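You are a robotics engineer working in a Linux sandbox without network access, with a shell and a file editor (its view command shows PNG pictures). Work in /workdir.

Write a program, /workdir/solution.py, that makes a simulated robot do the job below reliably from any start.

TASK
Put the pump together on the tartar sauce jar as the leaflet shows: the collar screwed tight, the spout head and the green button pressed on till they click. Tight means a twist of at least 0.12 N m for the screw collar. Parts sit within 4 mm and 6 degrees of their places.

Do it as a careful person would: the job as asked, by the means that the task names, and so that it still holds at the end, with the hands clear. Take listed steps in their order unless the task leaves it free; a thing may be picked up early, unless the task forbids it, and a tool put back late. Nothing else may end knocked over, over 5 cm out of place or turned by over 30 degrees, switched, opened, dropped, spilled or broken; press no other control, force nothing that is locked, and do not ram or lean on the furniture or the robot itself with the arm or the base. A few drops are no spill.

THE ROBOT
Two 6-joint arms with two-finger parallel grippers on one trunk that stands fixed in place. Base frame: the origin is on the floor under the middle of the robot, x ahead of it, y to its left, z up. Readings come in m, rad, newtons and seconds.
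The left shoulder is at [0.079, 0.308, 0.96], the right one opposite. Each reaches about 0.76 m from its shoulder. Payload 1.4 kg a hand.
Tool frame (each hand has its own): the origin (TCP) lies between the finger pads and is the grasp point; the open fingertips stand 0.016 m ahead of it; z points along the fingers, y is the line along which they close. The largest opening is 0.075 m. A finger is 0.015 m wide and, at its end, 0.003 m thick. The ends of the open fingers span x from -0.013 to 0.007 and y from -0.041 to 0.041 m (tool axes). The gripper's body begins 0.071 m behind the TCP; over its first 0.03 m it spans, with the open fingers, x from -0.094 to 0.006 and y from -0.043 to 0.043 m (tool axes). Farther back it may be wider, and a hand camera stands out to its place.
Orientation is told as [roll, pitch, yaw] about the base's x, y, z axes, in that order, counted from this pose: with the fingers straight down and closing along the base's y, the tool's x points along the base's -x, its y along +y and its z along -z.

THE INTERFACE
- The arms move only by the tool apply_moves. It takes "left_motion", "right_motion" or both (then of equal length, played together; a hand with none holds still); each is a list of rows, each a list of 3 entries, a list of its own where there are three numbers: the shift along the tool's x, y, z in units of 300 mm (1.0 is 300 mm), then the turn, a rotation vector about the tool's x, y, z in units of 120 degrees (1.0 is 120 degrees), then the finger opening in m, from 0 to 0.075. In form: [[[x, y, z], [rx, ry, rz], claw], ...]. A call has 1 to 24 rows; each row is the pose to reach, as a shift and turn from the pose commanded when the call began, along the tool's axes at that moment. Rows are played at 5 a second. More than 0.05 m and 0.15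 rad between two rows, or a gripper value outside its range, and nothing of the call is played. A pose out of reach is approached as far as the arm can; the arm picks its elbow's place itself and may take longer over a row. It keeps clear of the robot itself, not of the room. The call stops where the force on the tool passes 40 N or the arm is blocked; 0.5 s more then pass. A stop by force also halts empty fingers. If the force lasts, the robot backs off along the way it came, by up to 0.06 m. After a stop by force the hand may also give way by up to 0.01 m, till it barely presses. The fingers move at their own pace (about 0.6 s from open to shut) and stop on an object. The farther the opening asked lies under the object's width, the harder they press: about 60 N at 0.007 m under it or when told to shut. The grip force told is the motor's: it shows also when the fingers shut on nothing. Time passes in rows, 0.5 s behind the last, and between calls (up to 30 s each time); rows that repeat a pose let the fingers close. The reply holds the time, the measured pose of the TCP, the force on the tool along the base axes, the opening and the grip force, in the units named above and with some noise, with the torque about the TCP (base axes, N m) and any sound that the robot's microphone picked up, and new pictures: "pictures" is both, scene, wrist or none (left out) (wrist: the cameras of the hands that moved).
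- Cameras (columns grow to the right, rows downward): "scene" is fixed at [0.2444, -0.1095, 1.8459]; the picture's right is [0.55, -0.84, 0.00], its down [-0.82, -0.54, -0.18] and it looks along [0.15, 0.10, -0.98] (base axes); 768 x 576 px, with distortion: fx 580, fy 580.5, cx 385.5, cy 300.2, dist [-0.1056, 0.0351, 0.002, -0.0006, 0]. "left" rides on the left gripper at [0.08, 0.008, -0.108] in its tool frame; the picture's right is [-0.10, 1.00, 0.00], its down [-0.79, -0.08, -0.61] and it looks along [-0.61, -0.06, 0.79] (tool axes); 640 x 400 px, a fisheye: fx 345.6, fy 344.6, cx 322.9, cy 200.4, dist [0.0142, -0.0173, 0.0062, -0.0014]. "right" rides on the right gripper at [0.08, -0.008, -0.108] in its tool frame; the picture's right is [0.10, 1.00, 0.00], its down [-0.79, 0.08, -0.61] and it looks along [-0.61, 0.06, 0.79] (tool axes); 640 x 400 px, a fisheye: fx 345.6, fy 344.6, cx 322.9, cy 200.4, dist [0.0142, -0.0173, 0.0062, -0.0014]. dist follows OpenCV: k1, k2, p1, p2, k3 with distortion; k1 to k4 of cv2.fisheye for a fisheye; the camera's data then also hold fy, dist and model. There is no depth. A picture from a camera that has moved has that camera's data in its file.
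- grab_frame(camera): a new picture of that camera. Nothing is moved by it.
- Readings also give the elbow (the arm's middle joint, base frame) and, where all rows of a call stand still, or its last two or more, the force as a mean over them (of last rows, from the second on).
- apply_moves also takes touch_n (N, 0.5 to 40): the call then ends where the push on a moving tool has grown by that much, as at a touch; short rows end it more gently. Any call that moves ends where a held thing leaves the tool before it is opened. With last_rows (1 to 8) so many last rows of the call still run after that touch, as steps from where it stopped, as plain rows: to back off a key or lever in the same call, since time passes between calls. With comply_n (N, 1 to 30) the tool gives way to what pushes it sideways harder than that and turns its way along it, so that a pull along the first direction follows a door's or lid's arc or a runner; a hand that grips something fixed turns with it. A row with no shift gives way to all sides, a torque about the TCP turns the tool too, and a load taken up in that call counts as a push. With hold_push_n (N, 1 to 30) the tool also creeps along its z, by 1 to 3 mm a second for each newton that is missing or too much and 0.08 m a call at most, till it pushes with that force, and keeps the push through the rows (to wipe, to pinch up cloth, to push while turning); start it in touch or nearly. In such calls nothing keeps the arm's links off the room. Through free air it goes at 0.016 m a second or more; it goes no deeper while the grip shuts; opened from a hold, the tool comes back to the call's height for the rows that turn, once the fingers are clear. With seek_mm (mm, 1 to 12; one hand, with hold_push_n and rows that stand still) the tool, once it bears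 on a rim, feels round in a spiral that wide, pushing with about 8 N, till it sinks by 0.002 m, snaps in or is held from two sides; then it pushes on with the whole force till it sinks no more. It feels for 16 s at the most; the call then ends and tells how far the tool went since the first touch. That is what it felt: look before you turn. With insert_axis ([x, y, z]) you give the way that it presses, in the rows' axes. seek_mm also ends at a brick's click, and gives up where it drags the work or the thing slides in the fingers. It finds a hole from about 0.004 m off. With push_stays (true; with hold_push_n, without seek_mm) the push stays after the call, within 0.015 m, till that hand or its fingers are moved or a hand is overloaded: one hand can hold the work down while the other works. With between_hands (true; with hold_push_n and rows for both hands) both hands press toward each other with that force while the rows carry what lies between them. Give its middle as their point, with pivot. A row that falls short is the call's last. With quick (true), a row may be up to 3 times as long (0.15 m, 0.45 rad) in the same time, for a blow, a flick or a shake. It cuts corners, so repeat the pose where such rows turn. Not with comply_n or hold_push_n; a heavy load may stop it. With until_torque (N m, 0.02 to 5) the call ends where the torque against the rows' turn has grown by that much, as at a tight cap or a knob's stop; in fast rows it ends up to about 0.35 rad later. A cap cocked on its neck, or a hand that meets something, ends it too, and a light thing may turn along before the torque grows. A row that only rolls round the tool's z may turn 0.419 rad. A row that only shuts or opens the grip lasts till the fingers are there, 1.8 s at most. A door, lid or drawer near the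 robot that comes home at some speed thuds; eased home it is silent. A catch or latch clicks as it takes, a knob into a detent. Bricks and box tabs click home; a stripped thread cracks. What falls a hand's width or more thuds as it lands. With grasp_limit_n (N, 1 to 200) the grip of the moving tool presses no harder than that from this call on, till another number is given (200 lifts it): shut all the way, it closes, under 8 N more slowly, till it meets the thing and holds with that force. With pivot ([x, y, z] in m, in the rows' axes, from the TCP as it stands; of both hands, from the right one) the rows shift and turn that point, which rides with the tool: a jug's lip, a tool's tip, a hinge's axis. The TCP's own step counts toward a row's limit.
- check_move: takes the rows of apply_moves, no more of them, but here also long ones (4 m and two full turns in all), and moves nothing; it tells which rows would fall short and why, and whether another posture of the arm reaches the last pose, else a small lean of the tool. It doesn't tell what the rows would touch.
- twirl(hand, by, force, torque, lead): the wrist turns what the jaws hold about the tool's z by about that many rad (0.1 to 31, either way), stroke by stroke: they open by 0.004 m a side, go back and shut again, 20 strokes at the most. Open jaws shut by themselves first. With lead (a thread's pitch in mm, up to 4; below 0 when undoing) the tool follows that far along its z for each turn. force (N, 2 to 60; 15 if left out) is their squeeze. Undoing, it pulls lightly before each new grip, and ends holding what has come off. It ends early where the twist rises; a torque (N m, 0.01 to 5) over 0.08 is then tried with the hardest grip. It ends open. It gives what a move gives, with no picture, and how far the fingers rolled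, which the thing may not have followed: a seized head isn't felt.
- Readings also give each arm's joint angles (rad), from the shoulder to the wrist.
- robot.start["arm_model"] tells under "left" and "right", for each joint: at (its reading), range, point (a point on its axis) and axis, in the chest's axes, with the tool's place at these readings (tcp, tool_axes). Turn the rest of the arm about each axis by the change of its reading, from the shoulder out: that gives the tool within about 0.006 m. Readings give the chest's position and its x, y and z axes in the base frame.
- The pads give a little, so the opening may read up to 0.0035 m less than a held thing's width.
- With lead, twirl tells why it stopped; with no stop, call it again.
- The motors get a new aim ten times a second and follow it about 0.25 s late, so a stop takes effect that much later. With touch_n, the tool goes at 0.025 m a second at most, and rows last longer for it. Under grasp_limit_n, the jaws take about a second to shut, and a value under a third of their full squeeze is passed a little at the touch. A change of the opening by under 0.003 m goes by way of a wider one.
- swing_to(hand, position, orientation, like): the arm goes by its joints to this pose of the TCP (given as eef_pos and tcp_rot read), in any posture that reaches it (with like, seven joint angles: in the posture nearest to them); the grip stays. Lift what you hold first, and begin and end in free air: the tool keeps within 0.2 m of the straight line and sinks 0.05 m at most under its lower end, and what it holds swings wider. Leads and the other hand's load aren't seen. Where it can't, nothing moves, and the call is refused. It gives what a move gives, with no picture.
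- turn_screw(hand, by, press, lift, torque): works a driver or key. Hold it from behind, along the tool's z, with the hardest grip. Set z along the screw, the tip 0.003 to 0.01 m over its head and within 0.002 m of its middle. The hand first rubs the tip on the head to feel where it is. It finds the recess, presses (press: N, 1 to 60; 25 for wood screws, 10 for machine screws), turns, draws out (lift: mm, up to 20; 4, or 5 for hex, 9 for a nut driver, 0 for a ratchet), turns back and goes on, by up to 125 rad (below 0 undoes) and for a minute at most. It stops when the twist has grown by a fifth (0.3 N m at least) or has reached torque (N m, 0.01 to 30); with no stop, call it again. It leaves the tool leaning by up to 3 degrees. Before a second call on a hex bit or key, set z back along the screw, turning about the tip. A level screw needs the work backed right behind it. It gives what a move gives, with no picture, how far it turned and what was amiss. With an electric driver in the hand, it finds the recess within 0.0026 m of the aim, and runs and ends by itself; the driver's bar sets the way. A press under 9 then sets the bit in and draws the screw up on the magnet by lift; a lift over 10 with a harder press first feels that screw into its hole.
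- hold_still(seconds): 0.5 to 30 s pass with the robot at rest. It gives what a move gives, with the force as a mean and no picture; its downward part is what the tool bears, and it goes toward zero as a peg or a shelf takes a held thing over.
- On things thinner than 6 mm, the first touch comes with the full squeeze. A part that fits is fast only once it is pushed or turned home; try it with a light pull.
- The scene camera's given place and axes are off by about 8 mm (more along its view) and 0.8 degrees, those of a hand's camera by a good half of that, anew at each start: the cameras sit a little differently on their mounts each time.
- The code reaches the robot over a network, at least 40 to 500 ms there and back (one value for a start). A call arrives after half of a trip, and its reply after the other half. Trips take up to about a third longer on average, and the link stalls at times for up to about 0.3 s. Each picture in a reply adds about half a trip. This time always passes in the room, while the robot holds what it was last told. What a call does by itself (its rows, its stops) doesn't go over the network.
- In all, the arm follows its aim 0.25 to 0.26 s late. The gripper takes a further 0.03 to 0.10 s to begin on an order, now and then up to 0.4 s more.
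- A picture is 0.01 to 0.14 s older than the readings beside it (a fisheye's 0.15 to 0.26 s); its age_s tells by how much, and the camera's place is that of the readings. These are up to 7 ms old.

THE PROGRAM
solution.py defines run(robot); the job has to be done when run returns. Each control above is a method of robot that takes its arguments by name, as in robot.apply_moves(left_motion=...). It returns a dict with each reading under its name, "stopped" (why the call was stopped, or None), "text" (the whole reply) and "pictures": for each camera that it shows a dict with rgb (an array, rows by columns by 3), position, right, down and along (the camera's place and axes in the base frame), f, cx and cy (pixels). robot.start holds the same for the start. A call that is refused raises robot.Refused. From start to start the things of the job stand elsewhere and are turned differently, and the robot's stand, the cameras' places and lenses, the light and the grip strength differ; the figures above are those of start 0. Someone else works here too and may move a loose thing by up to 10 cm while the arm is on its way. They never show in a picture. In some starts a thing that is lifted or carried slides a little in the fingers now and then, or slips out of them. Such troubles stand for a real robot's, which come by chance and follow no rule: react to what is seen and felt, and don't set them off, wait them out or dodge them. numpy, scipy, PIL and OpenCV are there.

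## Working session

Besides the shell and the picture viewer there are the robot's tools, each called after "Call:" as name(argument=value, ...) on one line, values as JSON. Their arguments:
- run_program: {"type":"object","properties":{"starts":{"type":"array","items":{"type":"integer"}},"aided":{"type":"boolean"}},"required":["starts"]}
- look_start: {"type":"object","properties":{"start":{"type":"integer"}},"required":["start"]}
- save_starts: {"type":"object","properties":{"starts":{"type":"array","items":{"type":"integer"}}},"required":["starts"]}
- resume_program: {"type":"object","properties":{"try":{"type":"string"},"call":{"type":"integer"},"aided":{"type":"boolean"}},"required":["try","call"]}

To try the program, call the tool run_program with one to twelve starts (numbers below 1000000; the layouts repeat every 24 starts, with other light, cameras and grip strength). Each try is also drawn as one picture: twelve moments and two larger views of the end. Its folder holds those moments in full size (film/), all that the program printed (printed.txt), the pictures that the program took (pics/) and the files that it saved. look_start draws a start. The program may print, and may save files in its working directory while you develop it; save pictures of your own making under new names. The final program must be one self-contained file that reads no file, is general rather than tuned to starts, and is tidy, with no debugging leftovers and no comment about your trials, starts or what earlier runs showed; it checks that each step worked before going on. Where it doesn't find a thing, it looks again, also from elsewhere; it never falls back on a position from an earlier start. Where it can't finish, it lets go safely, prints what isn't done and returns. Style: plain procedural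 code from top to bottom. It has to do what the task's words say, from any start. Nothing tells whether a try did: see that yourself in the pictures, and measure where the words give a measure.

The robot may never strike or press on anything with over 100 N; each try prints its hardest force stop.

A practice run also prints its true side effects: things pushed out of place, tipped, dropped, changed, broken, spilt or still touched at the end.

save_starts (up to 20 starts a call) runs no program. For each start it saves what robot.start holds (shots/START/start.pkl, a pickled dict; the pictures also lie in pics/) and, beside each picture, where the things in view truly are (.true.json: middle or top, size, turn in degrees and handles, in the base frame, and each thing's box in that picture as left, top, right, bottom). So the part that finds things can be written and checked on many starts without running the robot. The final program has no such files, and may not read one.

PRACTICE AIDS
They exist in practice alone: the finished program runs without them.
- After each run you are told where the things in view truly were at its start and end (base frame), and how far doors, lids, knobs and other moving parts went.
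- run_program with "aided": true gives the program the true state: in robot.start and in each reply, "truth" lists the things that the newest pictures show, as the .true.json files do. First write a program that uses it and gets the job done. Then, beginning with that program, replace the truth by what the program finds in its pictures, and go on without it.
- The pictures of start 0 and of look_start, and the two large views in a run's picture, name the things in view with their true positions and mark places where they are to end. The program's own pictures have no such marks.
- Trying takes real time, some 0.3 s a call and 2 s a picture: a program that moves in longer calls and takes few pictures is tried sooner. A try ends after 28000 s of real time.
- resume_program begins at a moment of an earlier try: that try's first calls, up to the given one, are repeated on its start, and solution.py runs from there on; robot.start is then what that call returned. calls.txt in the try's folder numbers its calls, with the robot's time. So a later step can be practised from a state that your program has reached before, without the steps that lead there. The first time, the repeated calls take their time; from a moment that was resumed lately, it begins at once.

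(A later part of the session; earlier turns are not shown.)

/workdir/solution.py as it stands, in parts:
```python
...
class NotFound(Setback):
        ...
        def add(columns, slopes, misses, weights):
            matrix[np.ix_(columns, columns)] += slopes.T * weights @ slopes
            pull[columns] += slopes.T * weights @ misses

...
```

```bash
cd /workdir; cat src/40_move.py src/55_search.py | grep -v '#DBG'
```

```text
# ---------------------------------------------------------------- moving among things

def skin(part, spacing, radius):
    """Balls (x, y, z, radius) that cover one of the hand's blocks."""
    corners = part["corners"].reshape(2, 2, 2, 3)
    counts = [int(norm(np.diff(corners, axis=k)).max() / spacing) + 2 for k in range(3)]
    grid = np.einsum("ai,bj,ck,ijkd->abcd", *(np.linspace([1, 0], [0, 1], count) for count in counts), corners)
    outside = np.ones(counts, bool)
    outside[1:-1, 1:-1, 1:-1] = False
    return np.c_[grid[outside], np.full(outside.sum(), radius)]


FINGER_SKINS = [np.vstack([skin(parts[0], .01, 0), skin(parts[1], .016, .001), skin(parts[2], .02, .003)]) for parts in FINGER_BLOCKS]
HAND_SKIN = np.vstack([skin(HAND_BLOCKS[0], .02, .005), skin(HAND_BLOCKS[1], .03, .01), np.linspace([-.01, 0, -.135, .018], [.088, 0, -.116, .026], 6)])
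BODY_FRONT, BODY_TOP = .16, .84


def arm_balls(arm, q, gap, load=None):
    """Middles and radii of balls that cover the arm at joint angles q, with the thing that it carries."""
    balls = [HAND_SKIN] + [balls + [0, side * gap / 2, 0, 0] for side, balls in zip((-1, 1), FINGER_SKINS)]
    if load:
        balls.append(np.pad(edges(dict(load, pose=load["grasp"]), np.array([1.0, 0, 0]))[0], ((0, 0), (0, 1))))
    balls, (position, axes), joints = np.vstack(balls), true_pose(arm, q), chain(arm, q)[2]
    links = np.concatenate([np.linspace(joints[..., j, :], joints[..., j + 1, :], count, axis=-2) for j, count in ((1, 5), (2, 6), (3, 3))], -2)
    radii = np.r_[balls[:, 3], np.full(links.shape[-2], .055)] * (1 - .12 * arm["daring"])
    return np.concatenate([position[..., None, :] + balls[:, :3] @ back(axes), links], -2), radii


def distance(things, points, sideways=0.0, within=.06):
    """How far points are from the things, as far as that is within the limit; sideways widens the things."""
    flat = points.reshape(-1, 3).astype(np.float32)
    far = np.full(len(flat), within, np.float32)
    for thing in things:
        parts, (position, axes) = SHAPES[thing["kind"]], thing["pose"]
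        size = max(norm(part["middle"] - parts[0]["middle"]) + part["size"] for part in parts) + within
        offsets = flat - (position + axes @ parts[0]["middle"]).astype(np.float32)
        near = np.flatnonzero(np.einsum("ij,ij->i", offsets, offsets) < size ** 2)
        for part in parts if len(near) else []:
            origin, turned = compose(thing["pose"], part["pose"])
            local = (flat[near] - origin) @ turned
            out = np.hypot(*np.maximum(np.abs(local[:, :2]) - part["half"][:2], 0).T) - part["radius"] - sideways
            over = np.maximum(part["low"] - local[:, 2], local[:, 2] - part["high"])
            far[near] = np.minimum(far[near], np.where((out > 0) & (over > 0), np.hypot(out, over), np.maximum(out, over)))
    return far.reshape(points.shape[:-1])


def room(things, balls, others=None, table=TABLE):
    """How much room balls have to the table, to the robot's body, to the things and to other balls."""
    points, radii = balls
    body = np.hypot(np.maximum(points[..., 0] - BODY_FRONT, 0), np.maximum(points[..., 2] - BODY_TOP, 0)) - .028
    far = np.minimum(np.minimum(points[..., 2] - table, body), distance(things, points, .002, .09))
    some = (np.arange(len(radii)) % 3 == 0) | (radii > .015)
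    for group in (others[1] > others[1].max() - .02, others[1] <= others[1].max() - .02) if others else ():
        apart, nearest = cKDTree(others[0][..., group, :].reshape(-1, 3)).query(points[..., some, :], distance_upper_bound=.2)
        far[..., some] = np.minimum(far[..., some], apart - others[1][group][nearest % group.sum()] - .015)
    return (far - radii).min(-1)


def other_arm(world, arm):
    return world["arms"]["right" if arm["side"] > 0 else "left"]


def present_balls(arm):
    return arm_balls(arm, arm["q"], arm["gap"], arm["held"])


def lying(world, *but):
    """The known things that no hand holds."""
    held = [arm["held"] for arm in world["arms"].values()]
    return [thing for thing in world["things"] if not any(thing is other for other in held + list(but))]


def named(world, kind):
    return next(thing for thing in world["things"] if thing["kind"] == kind)


def forget(world, *things):
    world["things"] = [thing for thing in world["things"] if not any(thing is other for other in things)]


def lose(thing, words):
    thing["lost"] = True
    raise Setback(words)


def check_hold(arm):
    """Raises a setback if what the hand carried has left its fingers."""
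    if arm["held"] and arm["gap"] < arm["held"]["least gap"]:
        thing, arm["held"] = arm["held"], None
        lose(thing, f"the {thing['kind']} slipped out of the fingers")


def go_along(world, arm, path, free=True, **options):
    reply = follow(world, {arm["name"]: path + path[-1:]}, free, **options)
    check_hold(arm)
    if reply["stopped"] and free:
        raise Setback(f"the {arm['name']} arm was stopped: {reply['stopped']}")
    return reply


def go_straight(world, arm, goal, step=.012, free=True, **options):
    return go_along(world, arm, tool_line(arm, goal, step), free, **options)


def dip(world, arm, drop):
    """Lowers the hand by the shoulder alone, so that friction keeps the other joints where they are."""
    step = np.eye(6)[1] * -drop / chain(arm, arm["q"])[1][2, 1]
    return go_along(world, arm, list(np.linspace(arm["q"], arm["q"] + step, int(abs(drop) / .004) + 2)[1:]), free=False)


def find_way(world, arm, goal):
    """The shortest of some ways to the joint angles that keeps clear of everything, and the room that it has to spare."""
    things, others, gap = lying(world), present_balls(other_arm(world, arm)), max(arm["gap"], arm["opening"])
    ends, picker = np.array([arm["q"], goal]), np.random.default_rng(1)
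    end_room, end_places = room(things, arm_balls(arm, ends, gap, arm["held"]), others), true_pose(arm, ends)[0]
    vias = []
    for q, outward in zip(ends, heading(-arm["side"] * ends[:, 0])):
        shifts = np.array([rise * UP - draw * outward for rise, draw in ((.05, 0), (.1, .03), (.16, .07), (.02, .08), (.08, .16), (.22, .15))])
        position, axes = true_pose(arm, q)
        high = np.array([q[0], -.1, 1.5, .9, 1.57, q[5]])
        vias.append([q, *solve(arm, (position + shifts, axes), q)[0], (q + high) / 2, high])
    ways = [np.array([ends[0], first, second, ends[1]]) for first in vias[0] for second in vias[1]]
    ways.sort(key=lambda way: np.abs(np.diff(way, axis=0) * [1.5, 1.5, 1.2, .7, .6, .4]).max(1).sum() + .1 * np.diff(way, axis=0).any(1).sum())
    lowest, highest = arm["range"][:, 0] + .07, arm["range"][:, 1] - .07
    lowest[2], best = LEAST_ELBOW + .25, (-np.inf, None)
    for count in range(len(ways) + 60):
        way = ways[count] if count < len(ways) else best[1] + picker.normal(size=(4, 6)) * [[0], [.15], [.15], [0]]
        way[1:3] = np.clip(way[1:3], np.minimum(lowest, ends.min(0)), np.maximum(highest, ends.max(0)))
        path = [q for first, second in zip(way, way[1:]) if (first != second).any() for q in joint_line(arm, first, second)] or [goal]
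        steps = np.vstack([path, (np.array(path[1:] + path[-1:]) + path) / 2])
        away = norm(true_pose(arm, steps)[0][:, None] - end_places)
        need = np.minimum((end_room - .002 + .2 * away).min(1), .025)
        spare = (room(things, arm_balls(arm, steps, gap, arm["held"]), others) - need).min()
        best = max(best, (spare, way, path), key=lambda found: found[0])
        if spare >= 0:
            break
    return best[2], best[0]


def regain(world, arm):
    """Makes the commanded pose known again, where a stop or the end of the arm's reach has left it in doubt."""
    if arm["astray"] and arm["q"][2] > LEAST_ELBOW + .2:
        with suppress(world["robot"].Refused):
            swing(world, arm, arm["q"])


def travel(world, arm, goal, then=None):
    """Takes the arm to the joint angles. Where it is to go on to those of then, the other arm makes way if need be."""
    other = other_arm(world, arm)
    regain(world, arm)
    if then is not None and (room([], arm_balls(arm, np.array([goal, then]), WIDE, arm["held"]), present_balls(other), -np.inf) < .025 + world["elbow room"]).any():
        park(world, other)
    path, spare = find_way(world, arm, goal)
    if (spare < 0 or world["elbow room"]) and then is not None and not parked(other):
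        park(world, other)
        path, spare = find_way(world, arm, goal)
    if spare < -.012:
        raise NoWay(f"no free way for the {arm['name']} arm")
    arm["fix"] = SAME
    go_along(world, arm, path)
    arm["astray"] |= np.abs(arm["aim"] - arm["q"]).max() > .06
    if arm["astray"]:
        regain(world, arm)
        go_along(world, arm, joint_line(arm, arm["q"], goal))


def rest_angles(arm):
    return solve(arm, (np.array([.2, .5 * arm["side"], 1.0]), tool_axes(.3 * arm["side"], .1)))[0]


def parked(arm):
    return np.abs(arm["q"] - rest_angles(arm)).max() < .1


def park(world, arm):
    if not parked(arm):
        travel(world, arm, rest_angles(arm))


def strain(q):
    """How awkward postures are: near full stretch or near the ends of the wrist's travel."""
    near_ends = [(.95 - q[..., 2]) / .4, (.72 - q[..., 2]) / .1, (q[..., 2] - 2.45) / .1, (np.abs(q[..., 3]) - 1.3) / .2,
                 (np.abs(q[..., 5]) - 1.6) / .3, (np.abs(q[..., 5]) - 1.87) / .05, (np.abs(q[..., 0]) - .8) / .3]
    return sum(np.maximum(excess, 0) ** 2 for excess in near_ends) + (q[..., 4] - 1.57) ** 2 + .5 * (np.abs(q[..., 5]) - .9) ** 2


def ease(arm, poses, rises, gap, things, others=None):
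    """What it costs the arm to bring the tool down to each of the poses through the rises; infinite where it can't."""
    position, axes = poses[0].reshape(-1, 3), poses[1].reshape(-1, 3, 3)
    cost, left, q = np.zeros(len(position)), np.flatnonzero(axes[:, 2, 2] < .2), None
    for rise in rises:
        if len(left):
            q, reached = solve(arm, (position[left] + rise * UP, axes[left]), q)
            left, q = left[reached], q[reached]
        if len(left):
            free = room(things, arm_balls(arm, q, gap), others)
            cost[left] = np.maximum(cost[left], strain(q) + (np.maximum(min(rise * .7, .015) - free, 0) / .006) ** 2)
            left, q = left[free > -.0005], q[free > -.0005]
    cost[np.setdiff1d(np.arange(len(cost)), left)] = np.inf
    return cost.reshape(poses[0].shape[:-1])


def look(world, *arms):
    """Placed views from the cameras of these arms, which stand still for it."""
    for _ in range(3):
        before = [tool_pose(arm)[0] for arm in arms]
        pictures = command(world, {arm["name"]: [arm["aim"]] for arm in arms}, pictures="wrist")["pictures"]
        if max(norm(tool_pose(arm)[0] - was) for arm, was in zip(arms, before)) < .005:
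            break
    for arm in arms:
        check_hold(arm)
    views = [new_view(world, arm["name"], pictures[arm["name"]]) for arm in arms]
    register(world, views, .015)
    return views


def look_down(world):
    """A placed view from the scene camera."""
    view = new_view(world, "scene", world["robot"].grab_frame(camera="scene")["pictures"]["scene"])
    register(world, [view], .015)
    return view


def adopt(world, views):
    """Takes the cameras' places in fitted views for where the hands truly are."""
    for view in views:
        arm = world["arms"][view["name"]]
        arm["fix"] = compose(arm["fix"], compose(invert(tool_pose(arm)), compose(view["pose"], invert(arm["camera"]))))


def watch(world, arm, target, facing=None, drop=.0, slopes=(.2, .35, .5, .7, .95), distances=(.21, .24, .28, .34, .41)):
    """Brings the arm's camera to look at a point, toward the heading facing or else across the other camera's line of sight.

    It leaves the other hand room to go down by drop.
    """
    azimuth, slope, far = (a.ravel() for a in np.meshgrid(np.arange(-2.4, 2.41, .2), slopes, distances))
    lines, other = heading(azimuth) * np.cos(slope)[:, None] - UP * np.sin(slope)[:, None], other_arm(world, arm)
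    axes = tool_axes(azimuth, 1.15 - slope)
    poses, cost = (target - lines * far[:, None] - axes @ arm["camera"][0], axes), 8 * far + np.abs(slope - slopes[0])
    points, radii = present_balls(other)
    cost -= .4 * (norm(poses[0] - tool_pose(arm)[0]) < .02)
    if facing is None:
        cost += 3 * (heading(azimuth) @ unit((target - compose(tool_pose(other), other["camera"])[0]) * [1, 1, 0])) ** 2
    else:
        cost -= 4 * np.cos(azimuth - facing)
    cost += ease(arm, raised(poses, -.02), [.02], WIDE, lying(world), (np.stack([points, points - UP * drop / 2, points - UP * drop]), radii + .028 + world["elbow room"]))
    blockers = placed(thing_solids([thing for thing in lying(world) if distance([thing], target) > .02]))
    for k in np.argsort(cost)[:min(30, np.isfinite(cost).sum())]:
        if not hidden(target - lines[k] * far[k], target[None], blockers)[0]:
            arm["opening"] = WIDE
            if norm(poses[0][k] - tool_pose(arm)[0]) > .02 or arm["gap"] < WIDE - .005:
                travel(world, arm, solve(arm, (poses[0][k], poses[1][k]))[0])
            return True
    return False

# ---------------------------------------------------------------- looking again

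SEARCH_SPOTS = [(.42, .25), (.42, -.25), (.45, 0), (.6, .15), (.6, -.15), (.42, .45), (.42, -.45)]


def pump(world):
    """The jar and what sits on it."""
    return [thing for thing in world["things"] if thing["kind"] == "jar" or thing.get("seated")]


def carry(things, before, after):
    """Moves things along with one that went from before to after."""
    for thing in things:
        thing["pose"] = compose(compose(after, invert(before)), thing["pose"])


def views_of(world, target):
    """Views of a point from above: some from each empty hand that can get near, and the scene camera's."""
    views = []
    for arm in sorted(world["arms"].values(), key=parked):
        toward = np.arctan2(*(target - arm["points"][0])[1::-1])
        for aside in () if arm["held"] else (-.9, .9):
            before = arm["q"]
            if watch(world, arm, target, toward + aside, slopes=(.9, .7, 1.1), distances=(.26, .3, .36)) and (aside < 0 or norm(arm["q"] - before) > .1):
                views += look(world, arm)
        park(world, arm)
    return views + [look_down(world)]


def find_pump(world, views, least):
    """Finds the jar anew by the lid that sits on it. Tells whether it did."""
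    parts, jar, lid = pump(world), named(world, "jar"), named(world, "lid")
    forget(world, *parts)
    found = not find(world, ["lid"], views, lid["pose"][0][2] - TABLE, least)
    if found:
        position, axes = world["things"].pop()["pose"]
        turned = wrap(yaw_of(axes) - yaw_of(lid["pose"][1]), np.pi / 2)
        carry(parts, lid["pose"], (np.r_[position[:2], lid["pose"][0][2]], turn(turned * UP) @ lid["pose"][1]))
        jar.update(lost=False, print=[[], [], [], []])
    world["things"] += parts
    return found


def search(world, kind, lost=None):
    """Looks for a thing of the kind, first where it was lost and then all over the table.

    What shows only from afar is looked at again from near by. The longer it looks, the less sure it has to be.
    """
    views, covered = [], kind == "jar" and len(pump(world)) > 1
    spots = ([lost["pose"][0][:2]] if lost else []) + SEARCH_SPOTS
    if not covered:
        forget(world, lost)
    for count, least in enumerate(np.linspace(SURE_SCORE, LEAST_SCORE, len(spots) + 1), 1):
        views = views[-10:] + views_of(world, np.r_[spots[(count - 1) % len(spots)], TABLE + (.17 if kind == "jar" else .05)])
        if not (find_pump(world, views, least) if covered else not find(world, [kind], views, least=least)):
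            continue
        thing = lost if covered else world["things"][-1]
        if covered or count > len(SEARCH_SPOTS) or norm(spots[:count] - middle_of(thing)[:2]).min() < .11:
            if any(other["kind"] == "jar" for other in world["things"]):
                read_label(world, views)
            return thing
        forget(world, thing)
        spots.insert(count, middle_of(thing)[:2])
    raise NotFound(f"the {kind} can't be found")


def locate(world, kind):
    """A thing of the kind that isn't set in yet; if none is known, it is searched for."""
    known = [thing for thing in world["things"] if thing["kind"] == kind and not thing.get("seated")]
    return known[0] if known else search(world, kind)
```

```bash
cd /workdir; cat src/45_find.py | grep -v '#DBG'
```

```text
# ---------------------------------------------------------------- finding things

CELL = .004
LEVELS = np.array([.004, .009, .017, .026, .045, .065, .09, .118])
GRID = np.stack(np.meshgrid(np.arange(.244, .8, CELL), np.arange(-.6, .6, CELL), TABLE, indexing="ij"), -1)[:, :, 0]
# How things look beside the table's wood: lightness, blueness, greenness and fine detail, and how much each varies.
# The plunger is known by its dark piston.
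COLOURS = {"wood": ((0, .01, 0, -4.9), (.2, .07, .025, .5)), "board": ((-.19, .58, -.08, -5.1), (.15, .04, .025, .45)),
           "jar": ((-.3, .4, -.04, -4.4), (.45, .1, .04, .8)), "lid": ((-.12, .48, -.07, -5), (.2, .05, .025, .55)),
           "barrel": ((-.03, .34, -.05, -5.1), (.2, .09, .025, .45)), "ball": ((-.16, .34, -.06, -2.95), (.18, .13, .03, .45)),
           "spring": ((-.18, .33, -.06, -2.7), (.2, .18, .03, .4)), "plunger": ((-1.15, .42, -.07, -3.6), (.3, .12, .03, .9)),
           "collar": ((-1.08, .49, -.08, -3.9), (.28, .08, .04, 1)), "ring": ((-.6, 1.38, -.12, -2.6), (.35, .22, .06, .8)),
           "spout": ((.18, .44, -.06, -4.1), (.25, .07, .025, .65)), "button": ((-.46, .63, .45, -4.1), (.22, .15, .13, .9)),
           "leaflet": ((.1, .44, -.06, -4), (.4, .08, .03, 1.2))}
# The parts of each shape whose upper rims are looked for as well.
RIMS = {"jar": (1,), "lid": (0, 1), "barrel": (1, 2), "collar": (0,)}
UNROUND = ("jar", "lid", "spout", "pump board", "spout board")
TUMBLERS = ("lid", "barrel", "plunger", "collar", "spout", "button")
LEAST_SCORE, SURE_SCORE, GOOD_SCORE = .14, .26, .33


def colour_picture(view):
    """The view in the terms of COLOURS."""
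    if "colours" not in view:
        logs = np.log(cv2.GaussianBlur(view["rgb"].astype(np.float32), (0, 0), .8) + 8)
        table = GRID[::4, ::4].reshape(-1, 3)
        pixels = project(view, table)
        seen = sample(logs, pixels)
        wood = (sample(view["free"], pixels) > 0) & (seen[:, 0] - seen[:, 2] > .2) & ((table - view["pose"][0]) @ view["pose"][1][:, 2] > 0)
        logs -= np.median(seen[wood], 0) if wood.sum() > 10 else (5.1, 4.9, 4.6)
        light = logs.mean(-1)
        detail = np.log(cv2.GaussianBlur(np.abs(light - cv2.medianBlur(light, 5)), (0, 0), 1.5) + .004)
        view["colours"] = np.dstack([light, logs[..., 2] - logs[..., 0], logs[..., 1] - (logs[..., 0] + logs[..., 2]) / 2, detail]).astype(np.float32)
    return view["colours"]


def likeness(colours, name):
    mean, spread = np.float32(COLOURS[name])
    off = (colours - mean) / spread
    return (1 + np.einsum("ij,ij->i", off, off) / 8) ** -6 / spread.prod()


def floor_height(things, points):
    """The height of the table under points, or of the board that lies there, or of the lid on the jar."""
    flat, boards = points * [1, 1, 0] + UP * TABLE, [thing for thing in things if "board" in thing["kind"]]
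    lids = [thing for thing in things if thing["kind"] == "lid" and thing.get("seated")]
    return TABLE + .008 * (distance(boards, flat + UP * .002, within=.01) < 0) + .1275 * (distance(lids, flat + UP * .126, within=.01) < 0)


def sight_range(view, things):
    """How far the view reaches at each pixel before the robot or one of the things is in the way."""
    far = view["free"] * np.float32(2 if view["name"] == "scene" else .6)
    for part, (position, axes) in thing_solids([thing for thing in things if thing["kind"] in TUMBLERS + ("jar",)]):
        points, mask = position + part["points"] @ axes.T, np.zeros(far.shape, np.uint8)
        if ((points - view["pose"][0]) @ view["pose"][1][:, 2] > 0).all():
            paint_block(mask, view, points[::3])
            far[mask > 0] = np.minimum(far[mask > 0], norm(points.mean(0) - view["pose"][0]))
    return far


def carve(views, floor, names, things, levels=LEVELS):
    """For each of the named colours, how much each cell over the floor shows it in all the views."""
    cells = (floor + levels[:, None, None, None] * UP).reshape(-1, 3).astype(np.float32)
    sums, counts = np.full((len(names), len(cells)), np.log(.1), np.float32), np.ones(len(cells), np.float32)
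    for view in views:
        pose = tuple(part.astype(np.float32) for part in view["pose"])
        far, away = sight_range(view, things), norm(cells - pose[0])
        near = np.flatnonzero(((cells - pose[0]) @ pose[1][:, 2] > .08) & (away < far.max()))
        pixels = project(view, cells[near], pose)
        shown = sample(far, pixels) > away[near]
        near, colours = near[shown], sample(colour_picture(view), pixels[shown])
        wood, board = likeness(colours, "wood") * 3 + 10, likeness(colours, "board")
        for row, name in zip(sums, names):
            own = likeness(colours, name)
            row[near] += np.log(own / (own + wood + board * (name != "board")) + .04)
        counts[near] += 1
    return dict(zip(names, np.exp(sums / counts).reshape((len(names), len(levels)) + floor.shape[:2])))


def edge_directions(colours):
    """The edges in a picture, as directions of twice their angle."""
    x, y = (cv2.Sobel(colours[..., :2], -1, k, 1 - k, scale=1 / 4) for k in (0, 1))
    return np.dstack([(x * x - y * y).sum(-1), 2 * (x * y).sum(-1)]) / ((x * x + y * y).sum(-1, keepdims=True) + .005)


def level_edges(views, cells):
    """The edges that all views agree on at the height of the cells."""
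    sums, counts = np.zeros(cells.shape[:2] + (2,), np.float32), np.full(cells.shape[:2] + (1,), 1.5, np.float32)
    for view in views:
        pixels = project(view, cells).astype(np.float32)
        shown = (sample(view["free"], pixels) > 0) & (unit(view["pose"][0] - cells)[..., 2] > .25) & ((cells - view["pose"][0]) @ view["pose"][1][:, 2] > .08)
        shown = cv2.erode(np.uint8(shown), np.ones((3, 3), np.uint8))[..., None]
        fine = cv2.remap(colour_picture(view), cv2.resize(pixels, None, fx=3, fy=3), None, cv2.INTER_LINEAR)
        sums += cv2.resize(edge_directions(fine), cells.shape[1::-1], interpolation=cv2.INTER_AREA) * shown
        counts += shown
    return sums / counts


def rim_score(part, pose, field):
    """How well the upper rim of a thing's part lies on the edges, with the thing over each cell."""
    on_top = part["points"][:, 2] > part["high"] - .0001
    cells, twice = part["points"][on_top] @ pose[1].T / CELL, 2 * np.arctan2(*(part["along"][on_top] @ pose[1].T).T[1::-1])
    ticks = np.arange(-20, 21)
    marks = np.maximum(1 - np.abs(ticks - cells[:, :2, None]), 0)
    kernels = np.einsum("pi,pj,pk->kij", marks[:, 0], marks[:, 1], -heading(twice)[:, :2] / len(twice))
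    return sum(cv2.filter2D(field[..., k], -1, kernels[k], borderType=cv2.BORDER_CONSTANT) for k in (0, 1))


def find_leaflet(white):
    """The leaflet that stands behind the work, if its foot shows in a carved level, and the cells that it hides."""
    labels = cv2.connectedComponents(cv2.morphologyEx(np.uint8(cv2.blur(white, (3, 3)) > .25), cv2.MORPH_OPEN, np.ones((3, 9), np.uint8)))[1]
    mask = (labels == np.bincount(labels[-2], labels[-2] > 0).argmax()) & (labels > 0)
    columns, behind = np.flatnonzero(mask.any(0)), cv2.dilate(np.uint8(mask), np.ones((7, 9), np.uint8)) > 0
    if not 40 < len(columns) < 160:
        return [], behind
    x, y, _ = GRID[mask.argmax(0)[columns], columns].T
    slopes = np.linspace(-.25, .25, 21)
    fronts = np.median(x - slopes[:, None] * (y - y.mean()), 1)
    best = (np.abs(x - slopes[:, None] * (y - y.mean()) - fronts[:, None]) < CELL).sum(1).argmax()
    return [dict(kind="leaflet", pose=(np.array([fronts[best], y.mean(), TABLE]), turn(-slopes[best] * UP)))], behind


def find_front(marks):
    """The table's front edge, as its slope and its x before the robot's middle: there the wood's grain ends."""
    slopes = np.linspace(-.06, .06, 13)
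    fronts = np.quantile(marks[:, 0] - slopes[:, None] * marks[:, 1], .003, axis=1)
    return slopes[fronts.argmax()], fronts.max() - .005


def inland(world, points):
    """How far points lie behind the table's front edge."""
    return points[..., 0] - world["front"][0] * points[..., 1] - world["front"][1]


def attitudes(kind):
    """The ways in which a thing may rest, as poses over a point of the floor."""
    yaws = {"jar": (10, 90), "lid": (10, 90), "spout": (12, 360), "pump board": (6, 180), "spout board": (6, 180)}.get(kind, (1, 1))
    poses = [(np.zeros(3), turn(UP * np.radians(yaw))) for yaw in range(0, yaws[1], yaws[0])]
    leans = {"barrel": (.6, 1.52), "spring": (np.pi / 2,), "ring": (np.pi / 2,), "collar": (np.pi / 2,)}.get(kind, ())
    for lean in leans:
        for yaw in range(0, 180 if lean == np.pi / 2 else 360, 15):
            axes = turn(UP * np.radians(yaw)) @ turn([0, lean, 0])
            poses.append((UP * SHAPES[kind][0]["radius"] * np.sin(lean) - axes[:, 2] * [1, 1, 0] * SHAPES[kind][0]["high"] / 2, axes))
    return poses


def guesses(kind, views, volume, floor, things):
    """The likeliest places of a thing in a carved volume, each with its "colour" score."""
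    half = int(max(norm(part["middle"]) + part["size"] for part in SHAPES[kind]) / CELL) + 4
    around = np.stack(np.meshgrid(LEVELS[:len(volume)], *[np.arange(-half, half + 1) * CELL] * 2, indexing="ij"), -1)[..., [1, 2, 0]]
    cells = floor + LEVELS[:len(volume), None, None, None] * UP
    found, volume = [], volume * (distance(things, cells, within=.01) > .003)
    rims = [(SHAPES[kind][k], level_edges(views, floor + UP * SHAPES[kind][k]["high"])) for k in RIMS.get(kind, ())]
    for position, axes in attitudes(kind):
        far = distance([dict(kind=kind, pose=(position, axes))], around, within=.02)
        inside = far < 0
        beside = (far > .004) & (far < .009) & inside.any((1, 2), keepdims=True) & ~inside.any(0)
        kernel = np.float32(inside / inside.sum() - .7 * beside / beside.sum())
        score = sum(cv2.filter2D(level, -1, weights, borderType=cv2.BORDER_CONSTANT) for level, weights in zip(volume, kernel) if weights.any())
        if axes[2, 2] < .99:
            score = score * (.6 if kind == "ring" else .9)
        elif rims:
            score = score + sum(rim_score(part, (position, axes), field) for part, field in rims) * 2 / len(rims)
        peaks = np.argwhere((score == cv2.dilate(score, np.ones((7, 7)))) & (score > .03))
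        for i, k in peaks[np.argsort(-score[tuple(peaks.T)])[:12]]:
            found.append(dict(kind=kind, pose=(floor[i, k] + position, axes), colour=score[i, k]))
    kept = []
    for guess in sorted(found, key=lambda guess: -guess["colour"]):
        middle, up = middle_of(guess), guess["pose"][1][:, 2]
        peers = [other for other in kept if abs(other["pose"][1][2, 2] - up[2]) < .1]
        twins = [norm(middle_of(other) - middle) < .025 and abs(other["pose"][1][:, 2] @ up) > .9 for other in peers]
        needed = max([.5 * other["colour"] for other in kept[:1]] + [.7 * other["colour"] for other in peers[:1]], default=0)
        if len(peers) < 4 and guess["colour"] > needed and not any(twins) and distance(things, middle + UP * .012) > -.001:
            kept.append(guess)
    holders = [compose(thing["pose"], (np.array([.08, .065, .008]), np.eye(3))) for thing in things if (kind, thing["kind"]) == ("plunger", "spout board")]
    return kept + [dict(kind=kind, pose=pose, colour=.3) for pose in holders]


def best_views(views, thing, things, count=7):
    """The views that show most of a thing, taken in turn from the different cameras."""
    ranked = {}
    for view in views:
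        points = edges(thing, view["pose"][0])[0][::3]
        share = in_sight(view, points, placed(thing_solids(things) + view["solids"]))[1].mean()
        if share > .15:
            ranked.setdefault(view["name"], []).append((-share * view["f"] / norm(middle_of(thing) - view["pose"][0]), view))
    ranked = [(worth / (1 + k), view) for own in ranked.values() for k, (worth, view) in enumerate(sorted(own, key=lambda pair: pair[0]))]
    return [view for _, view in sorted(ranked, key=lambda pair: pair[0])[:count]]


def tipped(guess, downhill, lean):
    """The guess leaning that way from a board's edge, with its lowest point on the table."""
    tip = turn(np.cross(UP, downhill) * lean)
    pose = middle_of(guess) + tip @ (guess["pose"][0] - middle_of(guess)), tip @ guess["pose"][1]
    return dict(guess, pose=raised(pose, TABLE - edges(dict(guess, pose=pose), UP * 9)[0][:, 2].min()))


def refine(guess, views, things):
    """The guess fitted to the views: as it is, or else tilted, as on the edge of a board."""
    kind, views, guess = guess["kind"], best_views(views, guess, things), dict(guess, score=0.0)
    size, twist, upright = SHAPES[kind][0]["size"], .06 * (kind in UNROUND), lean_of(guess["pose"][1]) < .1
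    if not views:
        return guess
    if kind == "ball":
        fit([guess], [freedom(.001, .001, .0003, 0, 0, 0)], views, things)
        return dict(guess, score=guess["colour"] * .7)
    spokes, tries = heading(np.arange(24) * np.pi / 12), []
    low = floor_height(things, middle_of(guess) + spokes * size) < TABLE + .004
    if upright and 0 < low.mean() < 1 and kind not in ("jar", "pump board", "spout board"):
        tries = [tipped(guess, unit(spokes[low].mean(0)), np.arcsin(min(.008 / size / share, .7))) for share in (.9, 1.25, 1.7)]
    if upright:
        fit([guess], [freedom(.003, .003, .0004, .003, .03 * (kind == "spout") + .003, twist, axes=guess["pose"][1])], views, things, .007)
    else:
        tries = [dict(guess)]
    for tilted in tries:
        lean, about = min(.0015 / size, .08) + .05 * (not upright), middle_of(tilted) - tilted["pose"][0]
        fit([tilted], [freedom(.003, .003, .0015, lean, lean, twist if upright else .1, about=about)], views, things, .008)
    return max([guess] + tries, key=lambda found: found["score"] + .02 * (found is guess))


def outline_score(kind, poses, views):
    """How well a thing's rims and its outline lie on the edges in the views, at each of many poses, and how low it then reaches."""
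    marks = [np.c_[part["points"], part["along"], np.zeros(len(part["points"]))][::3] for part in SHAPES[kind]]
    for part in [part for part in SHAPES[kind] if not part["half"].any()]:
        heights = np.linspace(part["low"], part["high"], 2 * int((part["high"] - part["low"]) / .008) + 1)[1::2]
        marks += [np.r_[spot(part["pose"], height), part["pose"][1][:, 2], side * part["radius"]] for height in heights for side in (-1, 1)]
    marks, total = np.vstack(marks), 0
    points, along = poses[0][:, None] + marks[:, :3] @ back(poses[1]), marks[:, 3:6] @ back(poses[1])
    for view in views:
        if "edges" not in view:
            view["edges"] = cv2.GaussianBlur(edge_directions(colour_picture(view)) * view["free"][..., None], (0, 0), 2)
        shown = points + unit(np.cross(along, points - view["pose"][0])) * marks[:, 6:]
        pixels = project(view, shown)
        twice = 2 * np.arctan2(*(project(view, shown + along * .001) - pixels).T).T
        total -= (sample(view["edges"], pixels) * heading(twice)[..., :2]).sum(-1).mean(-1)
    return total / len(views), (points[..., 2] - np.abs(marks[:, 6]) * norm(along[..., :2])).min(1)


def tumbled(guess, views, things):
    """Guesses for a thing that may have fallen any way round, with its first part about where the guess has it."""
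    kind, views, picker = guess["kind"], best_views(views, guess, things, 5), np.random.default_rng(2)
    if not views:
        return []
    points, origin = np.vstack([part["points"] for part in SHAPES[kind]]), (-SHAPES[kind][0]["middle"], np.eye(3))
    steps = np.r_[1, 1, 1, 2 / np.sqrt((np.cross(np.eye(3)[:, None], points + origin[0]) ** 2).sum(-1).mean(1))]
    shifts = picker.normal(size=(3000, 3)) * .003 + UP * picker.exponential(.008, (3000, 1))
    poses = middle_of(guess) + shifts, Rotation.from_quat(picker.normal(size=(3000, 4))).as_matrix()
    for spread, count in ((.005, 20), (.004, 14), (.003, 10), (.002, 8), (.001, 5), (0, 3)):
        scores, lowest = outline_score(kind, compose(poses, origin), views)
        worth, best = scores - 20 * np.maximum(TABLE - .001 - lowest, 0), []
        for _ in range(count):
            best.append(worth.argmax())
            worth[((poses[1] * poses[1][best[-1]]).sum(1) > .9)[:, 0 if kind == "spout" else 2:].all(1)] -= 1
        changes = picker.normal(size=(count, 100, 6)) * spread * steps * np.linspace(0, 1, 100)[:, None] ** .3
        poses = compose((poses[0][best].repeat(100, 0), poses[1][best].repeat(100, 0)), nudge(SAME, changes.reshape(-1, 6)))
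    return [dict(guess, pose=compose((poses[0][100 * k], poses[1][100 * k]), origin)) for k in range(count) if scores[best[k]] > .15]


def tidy_axes(thing):
    """Turns a round thing's own axes about its axis till their y is level, and takes the end of a lying spring
    that is nearer to the robot for its top."""
    (position, axes), kind = thing["pose"], thing["kind"]
    if kind in ("spring", "ring") and axes[2, 2] < .5 and axes[:2, 2] @ (position[:2] - [.06, np.copysign(.3, position[1])]) > 0:
        position, axes = 2 * middle_of(thing) - position, axes * [1, -1, -1]
    if kind not in UNROUND:
        thing["pose"] = position, turn(UP * np.arctan2(axes[1, 2], axes[0, 2])) @ turn([0, lean_of(axes) * (lean_of(axes) > .03), 0])


def find(world, kinds, views, height=None, least=LEAST_SCORE):
    """Adds a thing of each of the kinds to the known things, on the floor or at a height. Returns the kinds that didn't show."""
    things, missing = world["things"], []
    floor = GRID + UP * height if height else GRID * [1, 1, 0] + UP * floor_height(things, GRID)[..., None]
    volumes = carve(views, floor, list({kind.split()[-1] for kind in kinds}), things, LEVELS[1:2] if "board" in kinds[0] else LEVELS)
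    for kind in kinds:
        volume = volumes[kind.split()[-1]] * (~world["behind"] & (inland(world, GRID) > -.04))
        tries = guesses(kind, views, volume[:3] if kind == "plunger" else volume, floor, things)
        if "board" in kind:
            tries += [dict(guess, pose=(guess["pose"][0], guess["pose"][1] * [-1, -1, 1])) for guess in tries]
        first, tries = tries, [refine(guess, views, things) for guess in tries]
        if kind in TUMBLERS and not height and not any(guess["score"] > GOOD_SCORE and lean_of(guess["pose"][1]) < .1 for guess in tries):
            fallen = [refine(other, views, things) for guess in first[:6] for other in tumbled(guess, views, things)]
            tries += [guess for guess in fallen if guess["score"] > max(.28, *(other["score"] + .03 for other in tries))]
        # What seems to lie in the jar's wall is a mirror image.
        jars = [thing for thing in things if thing["kind"] == "jar"]
        tries = [guess for guess in tries if np.quantile(distance(jars, edges(guess, UP * 9)[0]), .05) > -.003]
        best = max(tries, key=lambda guess: guess["score"] + guess["colour"] / 2, default=None)
        if best and min(best["score"], best["colour"] / .55) > least:
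            tidy_axes(best)
            things.append(best)
        else:
            missing.append(kind)
    return missing


def survey(world, views):
    """Finds the leaflet, the boards, the jar and the parts in the views of the look round."""
    world["front"] = find_front(world["marks"])
    leaflets, world["behind"] = find_leaflet(carve(views, GRID, ["leaflet"], [], LEVELS[:1])["leaflet"][0])
    choices = [list(leaflets), list(leaflets)]
    for world["things"], boards in zip(choices, (["pump board", "spout board"], ["spout board", "pump board"])):
        find(world, boards, views)
    world["things"] = max(choices, key=lambda things: sum(thing.get("score", 0) for thing in things))
    find(world, ["jar", "lid", "ring", "ring", "button", "spout", "spring", "barrel", "plunger", "collar", "ball"], views)


def read_label(world, views):
    """Adds what the views tell of how much print there is on each of the jar's four sides."""
    jar = named(world, "jar")
    across, height = np.meshgrid(np.arange(-.036, .037, .001), np.arange(.04, .086, .001))
    for side, seen in enumerate(jar.setdefault("print", [[], [], [], []])):
        axes = jar["pose"][1] @ turn(UP * side * np.pi / 2)
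        points = jar["pose"][0] + np.stack([across, 0 * across - .053, height], -1) @ axes.T
        for view in views:
            line = view["pose"][0] - points.mean((0, 1))
            sharpness = unit(line) @ -axes[:, 1] * view["f"] / norm(line)
            shown = in_sight(view, points[::3, ::3].reshape(-1, 3), placed(thing_solids(lying(world)) + view["solids"]))[1]
            if sharpness > 300 and shown.mean() > .5:
                grey = np.log(sample(view["rgb"], project(view, points)).mean(-1) + 15)
                marks = np.abs(cv2.GaussianBlur(grey, (0, 0), 1) - cv2.GaussianBlur(grey, (0, 0), 3))
                seen.append(np.median(marks[::3, ::3].ravel()[shown]))
```

```bash
cd /workdir; cat src/65_jar.py | grep -v '#DBG'; cat dev/dbg.py dev/t_job.py
```

```text
# ---------------------------------------------------------------- bringing the jar within reach

PRINTED = .02


def label_side(world):
    """Which of the jar's sides bears the label; sides that haven't shown yet are looked at."""
    jar = named(world, "jar")
    for tries in range(9):
        prints = np.array([np.median(seen) if seen else np.nan for seen in jar["print"]])
        unseen = np.flatnonzero(np.isnan(prints))
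        if (prints > PRINTED).any() or not len(unseen):
            return np.nanargmax(prints)
        if len(unseen) == 1:
            return unseen[0]
        outward = yaw_of(jar["pose"][1]) + (unseen[tries // 2 % len(unseen)] - 1) * np.pi / 2
        arm = list(world["arms"].values())[tries % 2]
        park(world, other_arm(world, arm))
        if watch(world, arm, spot(jar["pose"], .07) + heading(outward) * .06, outward + np.pi, slopes=(.6, .4, .8), distances=(.18, .22, .28)):
            read_label(world, look(world, arm))
    raise Setback("the jar's label can't be seen")


def outline(jar, positions):
    """Points round the jar's foot, with the jar at each of the positions."""
    return positions[..., None, :] + (SHAPES["jar"][0]["points"][:48] + UP * .004) @ jar["pose"][1].T


def in_the_way(jar, goals, things, margin):
    """For each goal, which of the things the jar would come too near to on its way there."""
    ways = np.linspace(jar["pose"][0], goals, 9, axis=1)
    gone, found = norm(ways - jar["pose"][0]), []
    for thing in things:
        far = np.min([distance([thing], outline(jar, ways) * [1, 1, 0] + UP * height, within=.04) for height in (TABLE + .004, middle_of(thing)[2])], (0, 3))
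        inside = distance([dict(jar, pose=(np.zeros(3), jar["pose"][1]))], middle_of(thing) - ways) < 0
        found.append((inside | (far < np.minimum(far[:, :1] - .002 + .12 * gone, margin))).any(1))
    return np.array(found).T


def pump_ghost(jar, position, until):
    """The pump as it will be, with the jar at the position, when a part's turn has come; its spout may point to any side."""
    kinds = [kind for kind in PARTS[:PARTS.index(until)] if kind not in DROP_IN]
    return [dict(jar, pose=(position, jar["pose"][1]))] + [
        dict(kind=kind, pose=(position + UP * MOUNTS[kind][3], jar["pose"][1] @ turn(UP * side * np.pi / 2)))
        for kind in kinds for side in range(4 if kind == "spout" else 1)]


def hemmed_in(world, jar, goal):
    """The parts that are better taken away before the pump stands at goal, and the cost of those that then stay hard to take."""
    fixed, parts, cost = [thing for thing in lying(world, jar) if thing["kind"] not in GRIPS], [], 0
    for thing in [thing for thing in loose_parts(world) if norm(thing["pose"][0] - goal) < .19]:
        later = pick_costs(world, thing, fixed + pump_ghost(jar, goal, thing["kind"])).min()
        if later > 2.8:
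            now = pick_costs(world, thing, fixed + [jar]).min()
            parts += [thing] * int(now < later - 1)
            cost += min(now + 1, later, 20) - 2.8 if min(now + 1, later) > 2.8 else 0
    return parts, cost


def spout_cost(world, jar, goal):
    """How awkward it would be to press the spout on with the jar at goal."""
    seat = goal + UP * MOUNTS["spout"][3], jar["pose"][1] @ turn(UP * label_side(world) * np.pi / 2)
    things = [thing for thing in world["things"] if thing["kind"] == "leaflet"] + pump_ghost(jar, goal, "spout")
    return min((place_costs(arm, "spout", seat, .036, things) + grip_costs("spout")).min() for arm in world["arms"].values())


def jar_goal(world, jar):
    """The place between the boards that is best for working on the jar, counting the parts that have to make way, and those parts."""
    goals = np.vstack([jar["pose"][0], GRID[24:70:3, 100:200:3].reshape(-1, 3)])
    near, far = np.sort([norm(goals[:, :2] - arm["points"][0][:2]) for arm in world["arms"].values()], 0)
    cost = 60 * np.maximum(near - JAR_REACH, 0) + 20 * np.maximum(far - .52, 0) + 3 * norm(goals - goals[0]) + (norm(goals - goals[0]) > 0)
    cost[1:] += 200 * np.maximum(-inland(world, outline(jar, goals[1:])).min(-1), 0)
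    goals, cost = goals[np.argsort(cost)[:250]], np.sort(cost)[:250]
    things = [thing for thing in lying(world, jar) if thing["kind"] != "leaflet"]
    weights = np.array([20 if "board" in thing["kind"] else 1.2 if thing["kind"] in ("ball", "spring", "lid") else .7 for thing in things])
    blocking = in_the_way(jar, goals, things, .012)
    cost += (.9 * blocking + .1 * in_the_way(jar, goals, things, .025)) @ weights
    best = np.inf, None, None
    for _ in range(20):
        k = cost.argmin()
        if cost[k] >= best[0]:
            break
        hemmed, extra = hemmed_in(world, jar, goals[k])
        moved = blocking[k] | [any(thing is other for other in hemmed) for thing in things]
        total = cost[k] + extra + (moved & ~blocking[k]) @ weights + np.clip(spout_cost(world, jar, goals[k]) - 2.2, 0, 20)
        if total < best[0]:
            best = total, goals[k], [thing for thing, must in zip(things, moved) if must and thing["kind"] in GRIPS]
        cost[(norm(goals - goals[k]) < .02) & (norm(goals - jar["pose"][0]) > 0) | (np.arange(len(cost)) == k)] = np.inf
    return best[1:]


def clear_way(world, jar, goal, parts):
    """Stands the parts elsewhere, and those that lean on the jar, the easiest first."""
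    ghosts = [dict(jar, pose=(position, jar["pose"][1])) for position in np.linspace(jar["pose"][0], goal, 4)[1:3]]
    parts = [thing for thing in loose_parts(world) if any(thing is other for other in parts)
             or lean_of(thing["pose"][1]) > .4 and distance([jar], edges(thing, UP)[0]).min() < .004]
    while parts:
        thing = parts.pop(np.argmin([pick_costs(world, thing, lying(world, thing)).min() for thing in parts]))
        if not move_away(world, thing, ghosts + pump_ghost(jar, goal, thing["kind"])) and in_the_way(jar, goal[None], [thing], .006).any():
            raise NoWay(f"the {thing['kind']} can't be taken out of the jar's way")


def wall_grips():
    """The tool's poses in the jar's own frame at which it pinches the middle of a wall, above the sauce."""
    yaw, tilt, side = (a.ravel() for a in np.meshgrid(np.arange(4) * np.pi / 2, np.radians([10, 20, 30, 38, 46, 54, 61]), [-1, 1]))
    axes = tool_axes(yaw, tilt)
    return heading(yaw + side * np.pi / 2) * .0505 + UP * (.105 + .006 * np.cos(tilt) + .007 * np.sin(tilt))[:, None] - axes @ PINCH, axes


def drag(world, jar, goal):
    """Draws the jar over the table by one of its walls."""
    arms, things, grips = list(world["arms"].values()), lying(world, jar), wall_grips()
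    costs = 0
    for position in np.linspace(jar["pose"][0], goal, 3):
        poses, around = compose((position, jar["pose"][1]), grips), things + [dict(jar, pose=(position - UP * .03, jar["pose"][1]))]
        costs += np.array([np.maximum(ease(arm, poses, (0,), .03, around), ease(arm, raised(approach(jar, poses), -.03), (.03,), .03, around)) for arm in arms])
    if not np.isfinite(costs.min()):
        raise NoWay("the jar is out of reach")
    index, k = np.unravel_index(costs.argmin(), costs.shape)
    arm = arms[index]
    park(world, other_arm(world, arm))
    reach_for(world, arm, jar, (grips[0][k], grips[1][k]), .03)
    set_fingers(world, arm, 0, grasp_limit_n=60)
    start = tool_pose(arm)
    grasp, end, pull = compose(invert(start), jar["pose"]), start[0] + goal - jar["pose"][0], np.zeros(6)
    for _ in range(20):
        rest = end - tool_pose(arm)[0]
        if norm(rest[:2]) < .008:
            break
        step = rest * min(1, .03 / norm(rest))
        q = solve(arm, (tool_pose(arm)[0] + step * [1, 1, 0] + rest * UP, start[1]), arm["q"])[0]
        stopped = command(world, {arm["name"]: list(np.linspace(arm["aim"], q + pull, 5)[1:])})["stopped"]
        pull = .9 * (arm["aim"] - arm["q"])
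        if stopped or norm(arm["force"][:2]) > 28:
            break
    command(world, {arm["name"]: list(np.linspace(arm["aim"], arm["q"], 4)[1:])})
    position, axes = compose(tool_pose(arm), grasp)
    jar["pose"] = np.r_[position[:2], TABLE], turn(yaw_of(axes) * UP)
    set_fingers(world, arm, .03)
    go_straight(world, arm, approach(jar, tool_pose(arm)), .008, free=False)
    sight(world, arm, jar, freedom(.005, .005, .0003, .001, .001, .06))
    if jar["score"] < LEAST_SCORE:
        lose(jar, "the jar isn't where it was drawn to")


def bring_jar(world):
    """Has the jar stand free where both arms can work on it."""
    for _ in range(3):
        jar = locate(world, "jar")
        goal, parts = jar_goal(world, jar)
        clear_way(world, jar, goal, parts)
        if norm(goal - jar["pose"][0]) < .015:
            return
        drag(world, jar, goal)

import time as _time, pickle as _pickle, os as _os
np.set_printoptions(suppress=True, precision=2, linewidth=200)
_LOG = None
def note(*a):
    global _LOG
    if _os.environ.get("NOTE_STDOUT"):
        print(*[round(float(x), 4) if isinstance(x, (float, np.floating)) else x for x in a]); return
    if _LOG is None: _LOG = open("notes.txt", "a")
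    print(*[round(float(x), 4) if isinstance(x, (float, np.floating)) else x for x in a], file=_LOG, flush=True)
def dump(name, thing):
    _pickle.dump(thing, open(name + ".pkl", "wb"))
def bare(world):
    return {k: v for k, v in world.items() if k not in ("robot", "reply", "troubles")}
def resume(robot, path):
    got = _pickle.load(open("/workdir/runs/" + path + ".pkl", "rb"))
    world = got[0] if isinstance(got, tuple) else got
    world["robot"] = Counted(robot, world.get("n", 0))
    for a in world["arms"].values(): a.setdefault("fix", SAME); a.setdefault("astray", False); a["daring"] = 0
    world["elbow room"] = 0.0; world.setdefault("flaws", []); world["tried"] = []; world["troubles"] = (Setback, robot.Refused); world.setdefault("front", find_front(world["marks"]))
    take_readings(world, robot.start)
    return world
import signal as _signal
def _late(*a): raise TimeoutError("watchdog")
def watchdog(real=1200, cpu=300):
    _signal.signal(_signal.SIGALRM, _late); _signal.alarm(real)
    _signal.signal(_signal.SIGPROF, _late); _signal.setitimer(_signal.ITIMER_PROF, cpu)
if "/runs/" in _os.getcwd(): watchdog()

CALL_LIMIT = [420]
class Counted:
    def __init__(s, robot, n=0): s._r, s.n, s.start, s.Refused = robot, n, robot.start, robot.Refused
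    def __getattr__(s, k):
        f = getattr(s._r, k)
        def g(**a):
            s.n += 1
            if s.n > CALL_LIMIT[0]: raise TimeoutError("too many calls")
            r = f(**a)
            if "/runs/" in _os.getcwd():
                known = ("left_", "right_", "chest ", "t:", "truth")
                extra = [l for l in r.get("text", "").split("\n") if l.strip() and not l.startswith(known)]
                with open("texts.txt", "a") as out: print(s.n, k, r.get("t"), {x: y for x, y in a.items() if "motion" not in x and k != "swing_to"}, [len(y) for x, y in a.items() if "motion" in x], " | ".join(extra)[:400], file=out)
            return r
        return g
def checkpoint(world, tag):
    n = getattr(world["robot"], "n", 0)
    note("CHECKPOINT", tag, "call", n, "t", world["reply"]["t"], "cpu", _time.process_time())
    if "/runs/" in _os.getcwd(): dump(f"cp{n}_{tag}", dict({k: v for k, v in bare(world).items() if k not in ("shots", "log", "views")}, n=n))
def dump_shots(world):
    keep = ("rgb", "pose", "name", "f", "fy", "cx", "cy", "dist", "model", "arms", "q", "play", "gap", "truth", "fitted", "ties", "t", "given", "aim")
    dump("shots", dict(bare(world), views=None, shots=[{k: v[k] for k in keep if k in v} for v in world.get("shots", [])]))
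KIND={'steel sauce jar':'jar','square jar lid':'lid','pump barrel':'barrel','valve ball':'ball','pump spring':'spring','pump plunger':'plunger','portion ring':'ring','screw collar':'collar','spout head':'spout','push button':'button','grey pump board':'pump board','grey spout board':'spout board'}
def tell(world, *kinds):
    r = world["reply"]
    if r.get("truth"): note("   truth", [(KIND[t["name"]], t["centre"], t["foot_top_z"], t["tilt"], t["yaw"]) for t in r.get("truth", []) if t["name"] in KIND and (KIND[t["name"]] in kinds or not kinds and t["centre"][2] > .79)])

def heard(reply):
    text = reply.get("text", "")
    lines = [l for l in text.split("\n") if any(w in l.lower() for w in ("click", "sound", "thud", "crack", "heard", "microphone"))]
    if lines: note("HEARD", reply["t"], lines)
PATIENCE = 5
CALL_LIMIT[0] = 760
_run = run
def run(robot):
    watchdog(5400, 1500)
    try: _run(robot)
    except TimeoutError as e: print("TIMEOUT", e)
```

```bash
cd /workdir; cp -r src src_033; grep -n 'doubt\|"pixels"\|\["reply"\]' src/*.py | cut -c1-200
cat > dev/final.sh <<'EOF'
#!/bin/bash
# clean build -> /workdir/final.py (copy to solution.py by hand)
cd /workdir; cat src/*.py | grep -v '#DBG' | python3 -c "import sys; sys.stdout.write(sys.stdin.read().rstrip()+'\n')" > final.py; python3 -m py_compile final.py && python3 dev/lint.py final.py
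EOF
chmod +x dev/final.sh
cat > dev/lint.py <<'EOF'
import ast, sys, builtins, re
src = open(sys.argv[1]).read(); tree = ast.parse(src)
loads = {n.id for n in ast.walk(tree) if isinstance(n, ast.Name) and isinstance(n.ctx, ast.Load)}
top = set()
for n in tree.body:
    if isinstance(n, (ast.FunctionDef, ast.ClassDef)): top.add(n.name)
    elif isinstance(n, (ast.Import, ast.ImportFrom)): top |= {(a.asname or a.name) for a in n.names}
    else: top |= {x.id for x in ast.walk(n) if isinstance(x, ast.Name) and isinstance(x.ctx, ast.Store)}
print("unused top:", sorted(top - loads - {"run"}))
for f in tree.body:
    if isinstance(f, ast.FunctionDef):
        st = {x.id for x in ast.walk(f) if isinstance(x, ast.Name) and isinstance(x.ctx, ast.Store)} | {a.arg for a in ast.walk(f) if isinstance(a, ast.arg)} | {x.name for x in ast.walk(f) if isinstance(x, (ast.FunctionDef, ast.ExceptHandler)) and x is not f and x.name}
        ld = {x.id for x in ast.walk(f) if isinstance(x, ast.Name) and isinstance(x.ctx, ast.Load)}
        if st - ld - {"_"}: print(f.name, "unused", sorted(st - ld - {"_"}))
        und = ld - st - top - set(dir(builtins))
        if und: print(f.name, "UNDEFINED", und)
        if st & top: print(f.name, "shadows", st & top)
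print(len(src.split("\n")), "lines; longest", max(map(len, src.split("\n"))))
EOF
dev/final.sh
```

```text
src/20_arm.py:109:    world["reply"] = reply
src/30_cam.py:96:    view["t"] = world["reply"]["t"]  #DBG
src/35_fit.py:112:    doubt = np.linalg.inv(matrix)
src/35_fit.py:115:        thing.update(score=hits[own].sum() / (own.sum() + 10), seen=own.sum(), doubt=freedoms[i] @ doubt[block, block] @ freedoms[i].T)
src/40_move.py:142:    """Makes the commanded pose known again, where a stop or the end of the arm's reach has left it in doubt."""
src/40_move.py:219:        view["truth"] = world["reply"].get("truth")  #DBG
unused top: ['on_level']
new_arm shadows {'side'}
settle unused ['count']
finger_shift shadows {'side'}
hand_solids shadows {'side', 'parts'}
hidden shadows {'enter', 'room'}
edges shadows {'side', 'x', 'y'}
project shadows {'x', 'y'}
fit_fingers shadows {'side', 'outline'}
mask_robot shadows {'parts'}
find_grain shadows {'width', 'sight', 'xs'}
error_slopes unused ['position']
look_round shadows {'x', 'y', 'z'}
agreement shadows {'width'}
fit shadows {'width', 'search', 'block', 'freedom'}
arm_balls shadows {'side'}
distance shadows {'over', 'parts'}
carve shadows {'levels'}
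edge_directions shadows {'x', 'y'}
find_leaflet shadows {'x', 'y'}
outline_score shadows {'side'}
read_label shadows {'side'}
find_pump shadows {'parts'}
check_grasp shadows {'swing'}
take shadows {'width'}
move_away unused ['cost']
pump_ghost shadows {'side'}
hemmed_in shadows {'parts'}
clear_way shadows {'parts'}
wall_grips shadows {'side'}
drag shadows {'grips'}
bring_jar shadows {'parts'}
seat_pose shadows {'parts'}
mouth_pose shadows {'lead'}
measure shadows {'parts'}
tighten unused ['stroke']
2405 lines; longest 189
```

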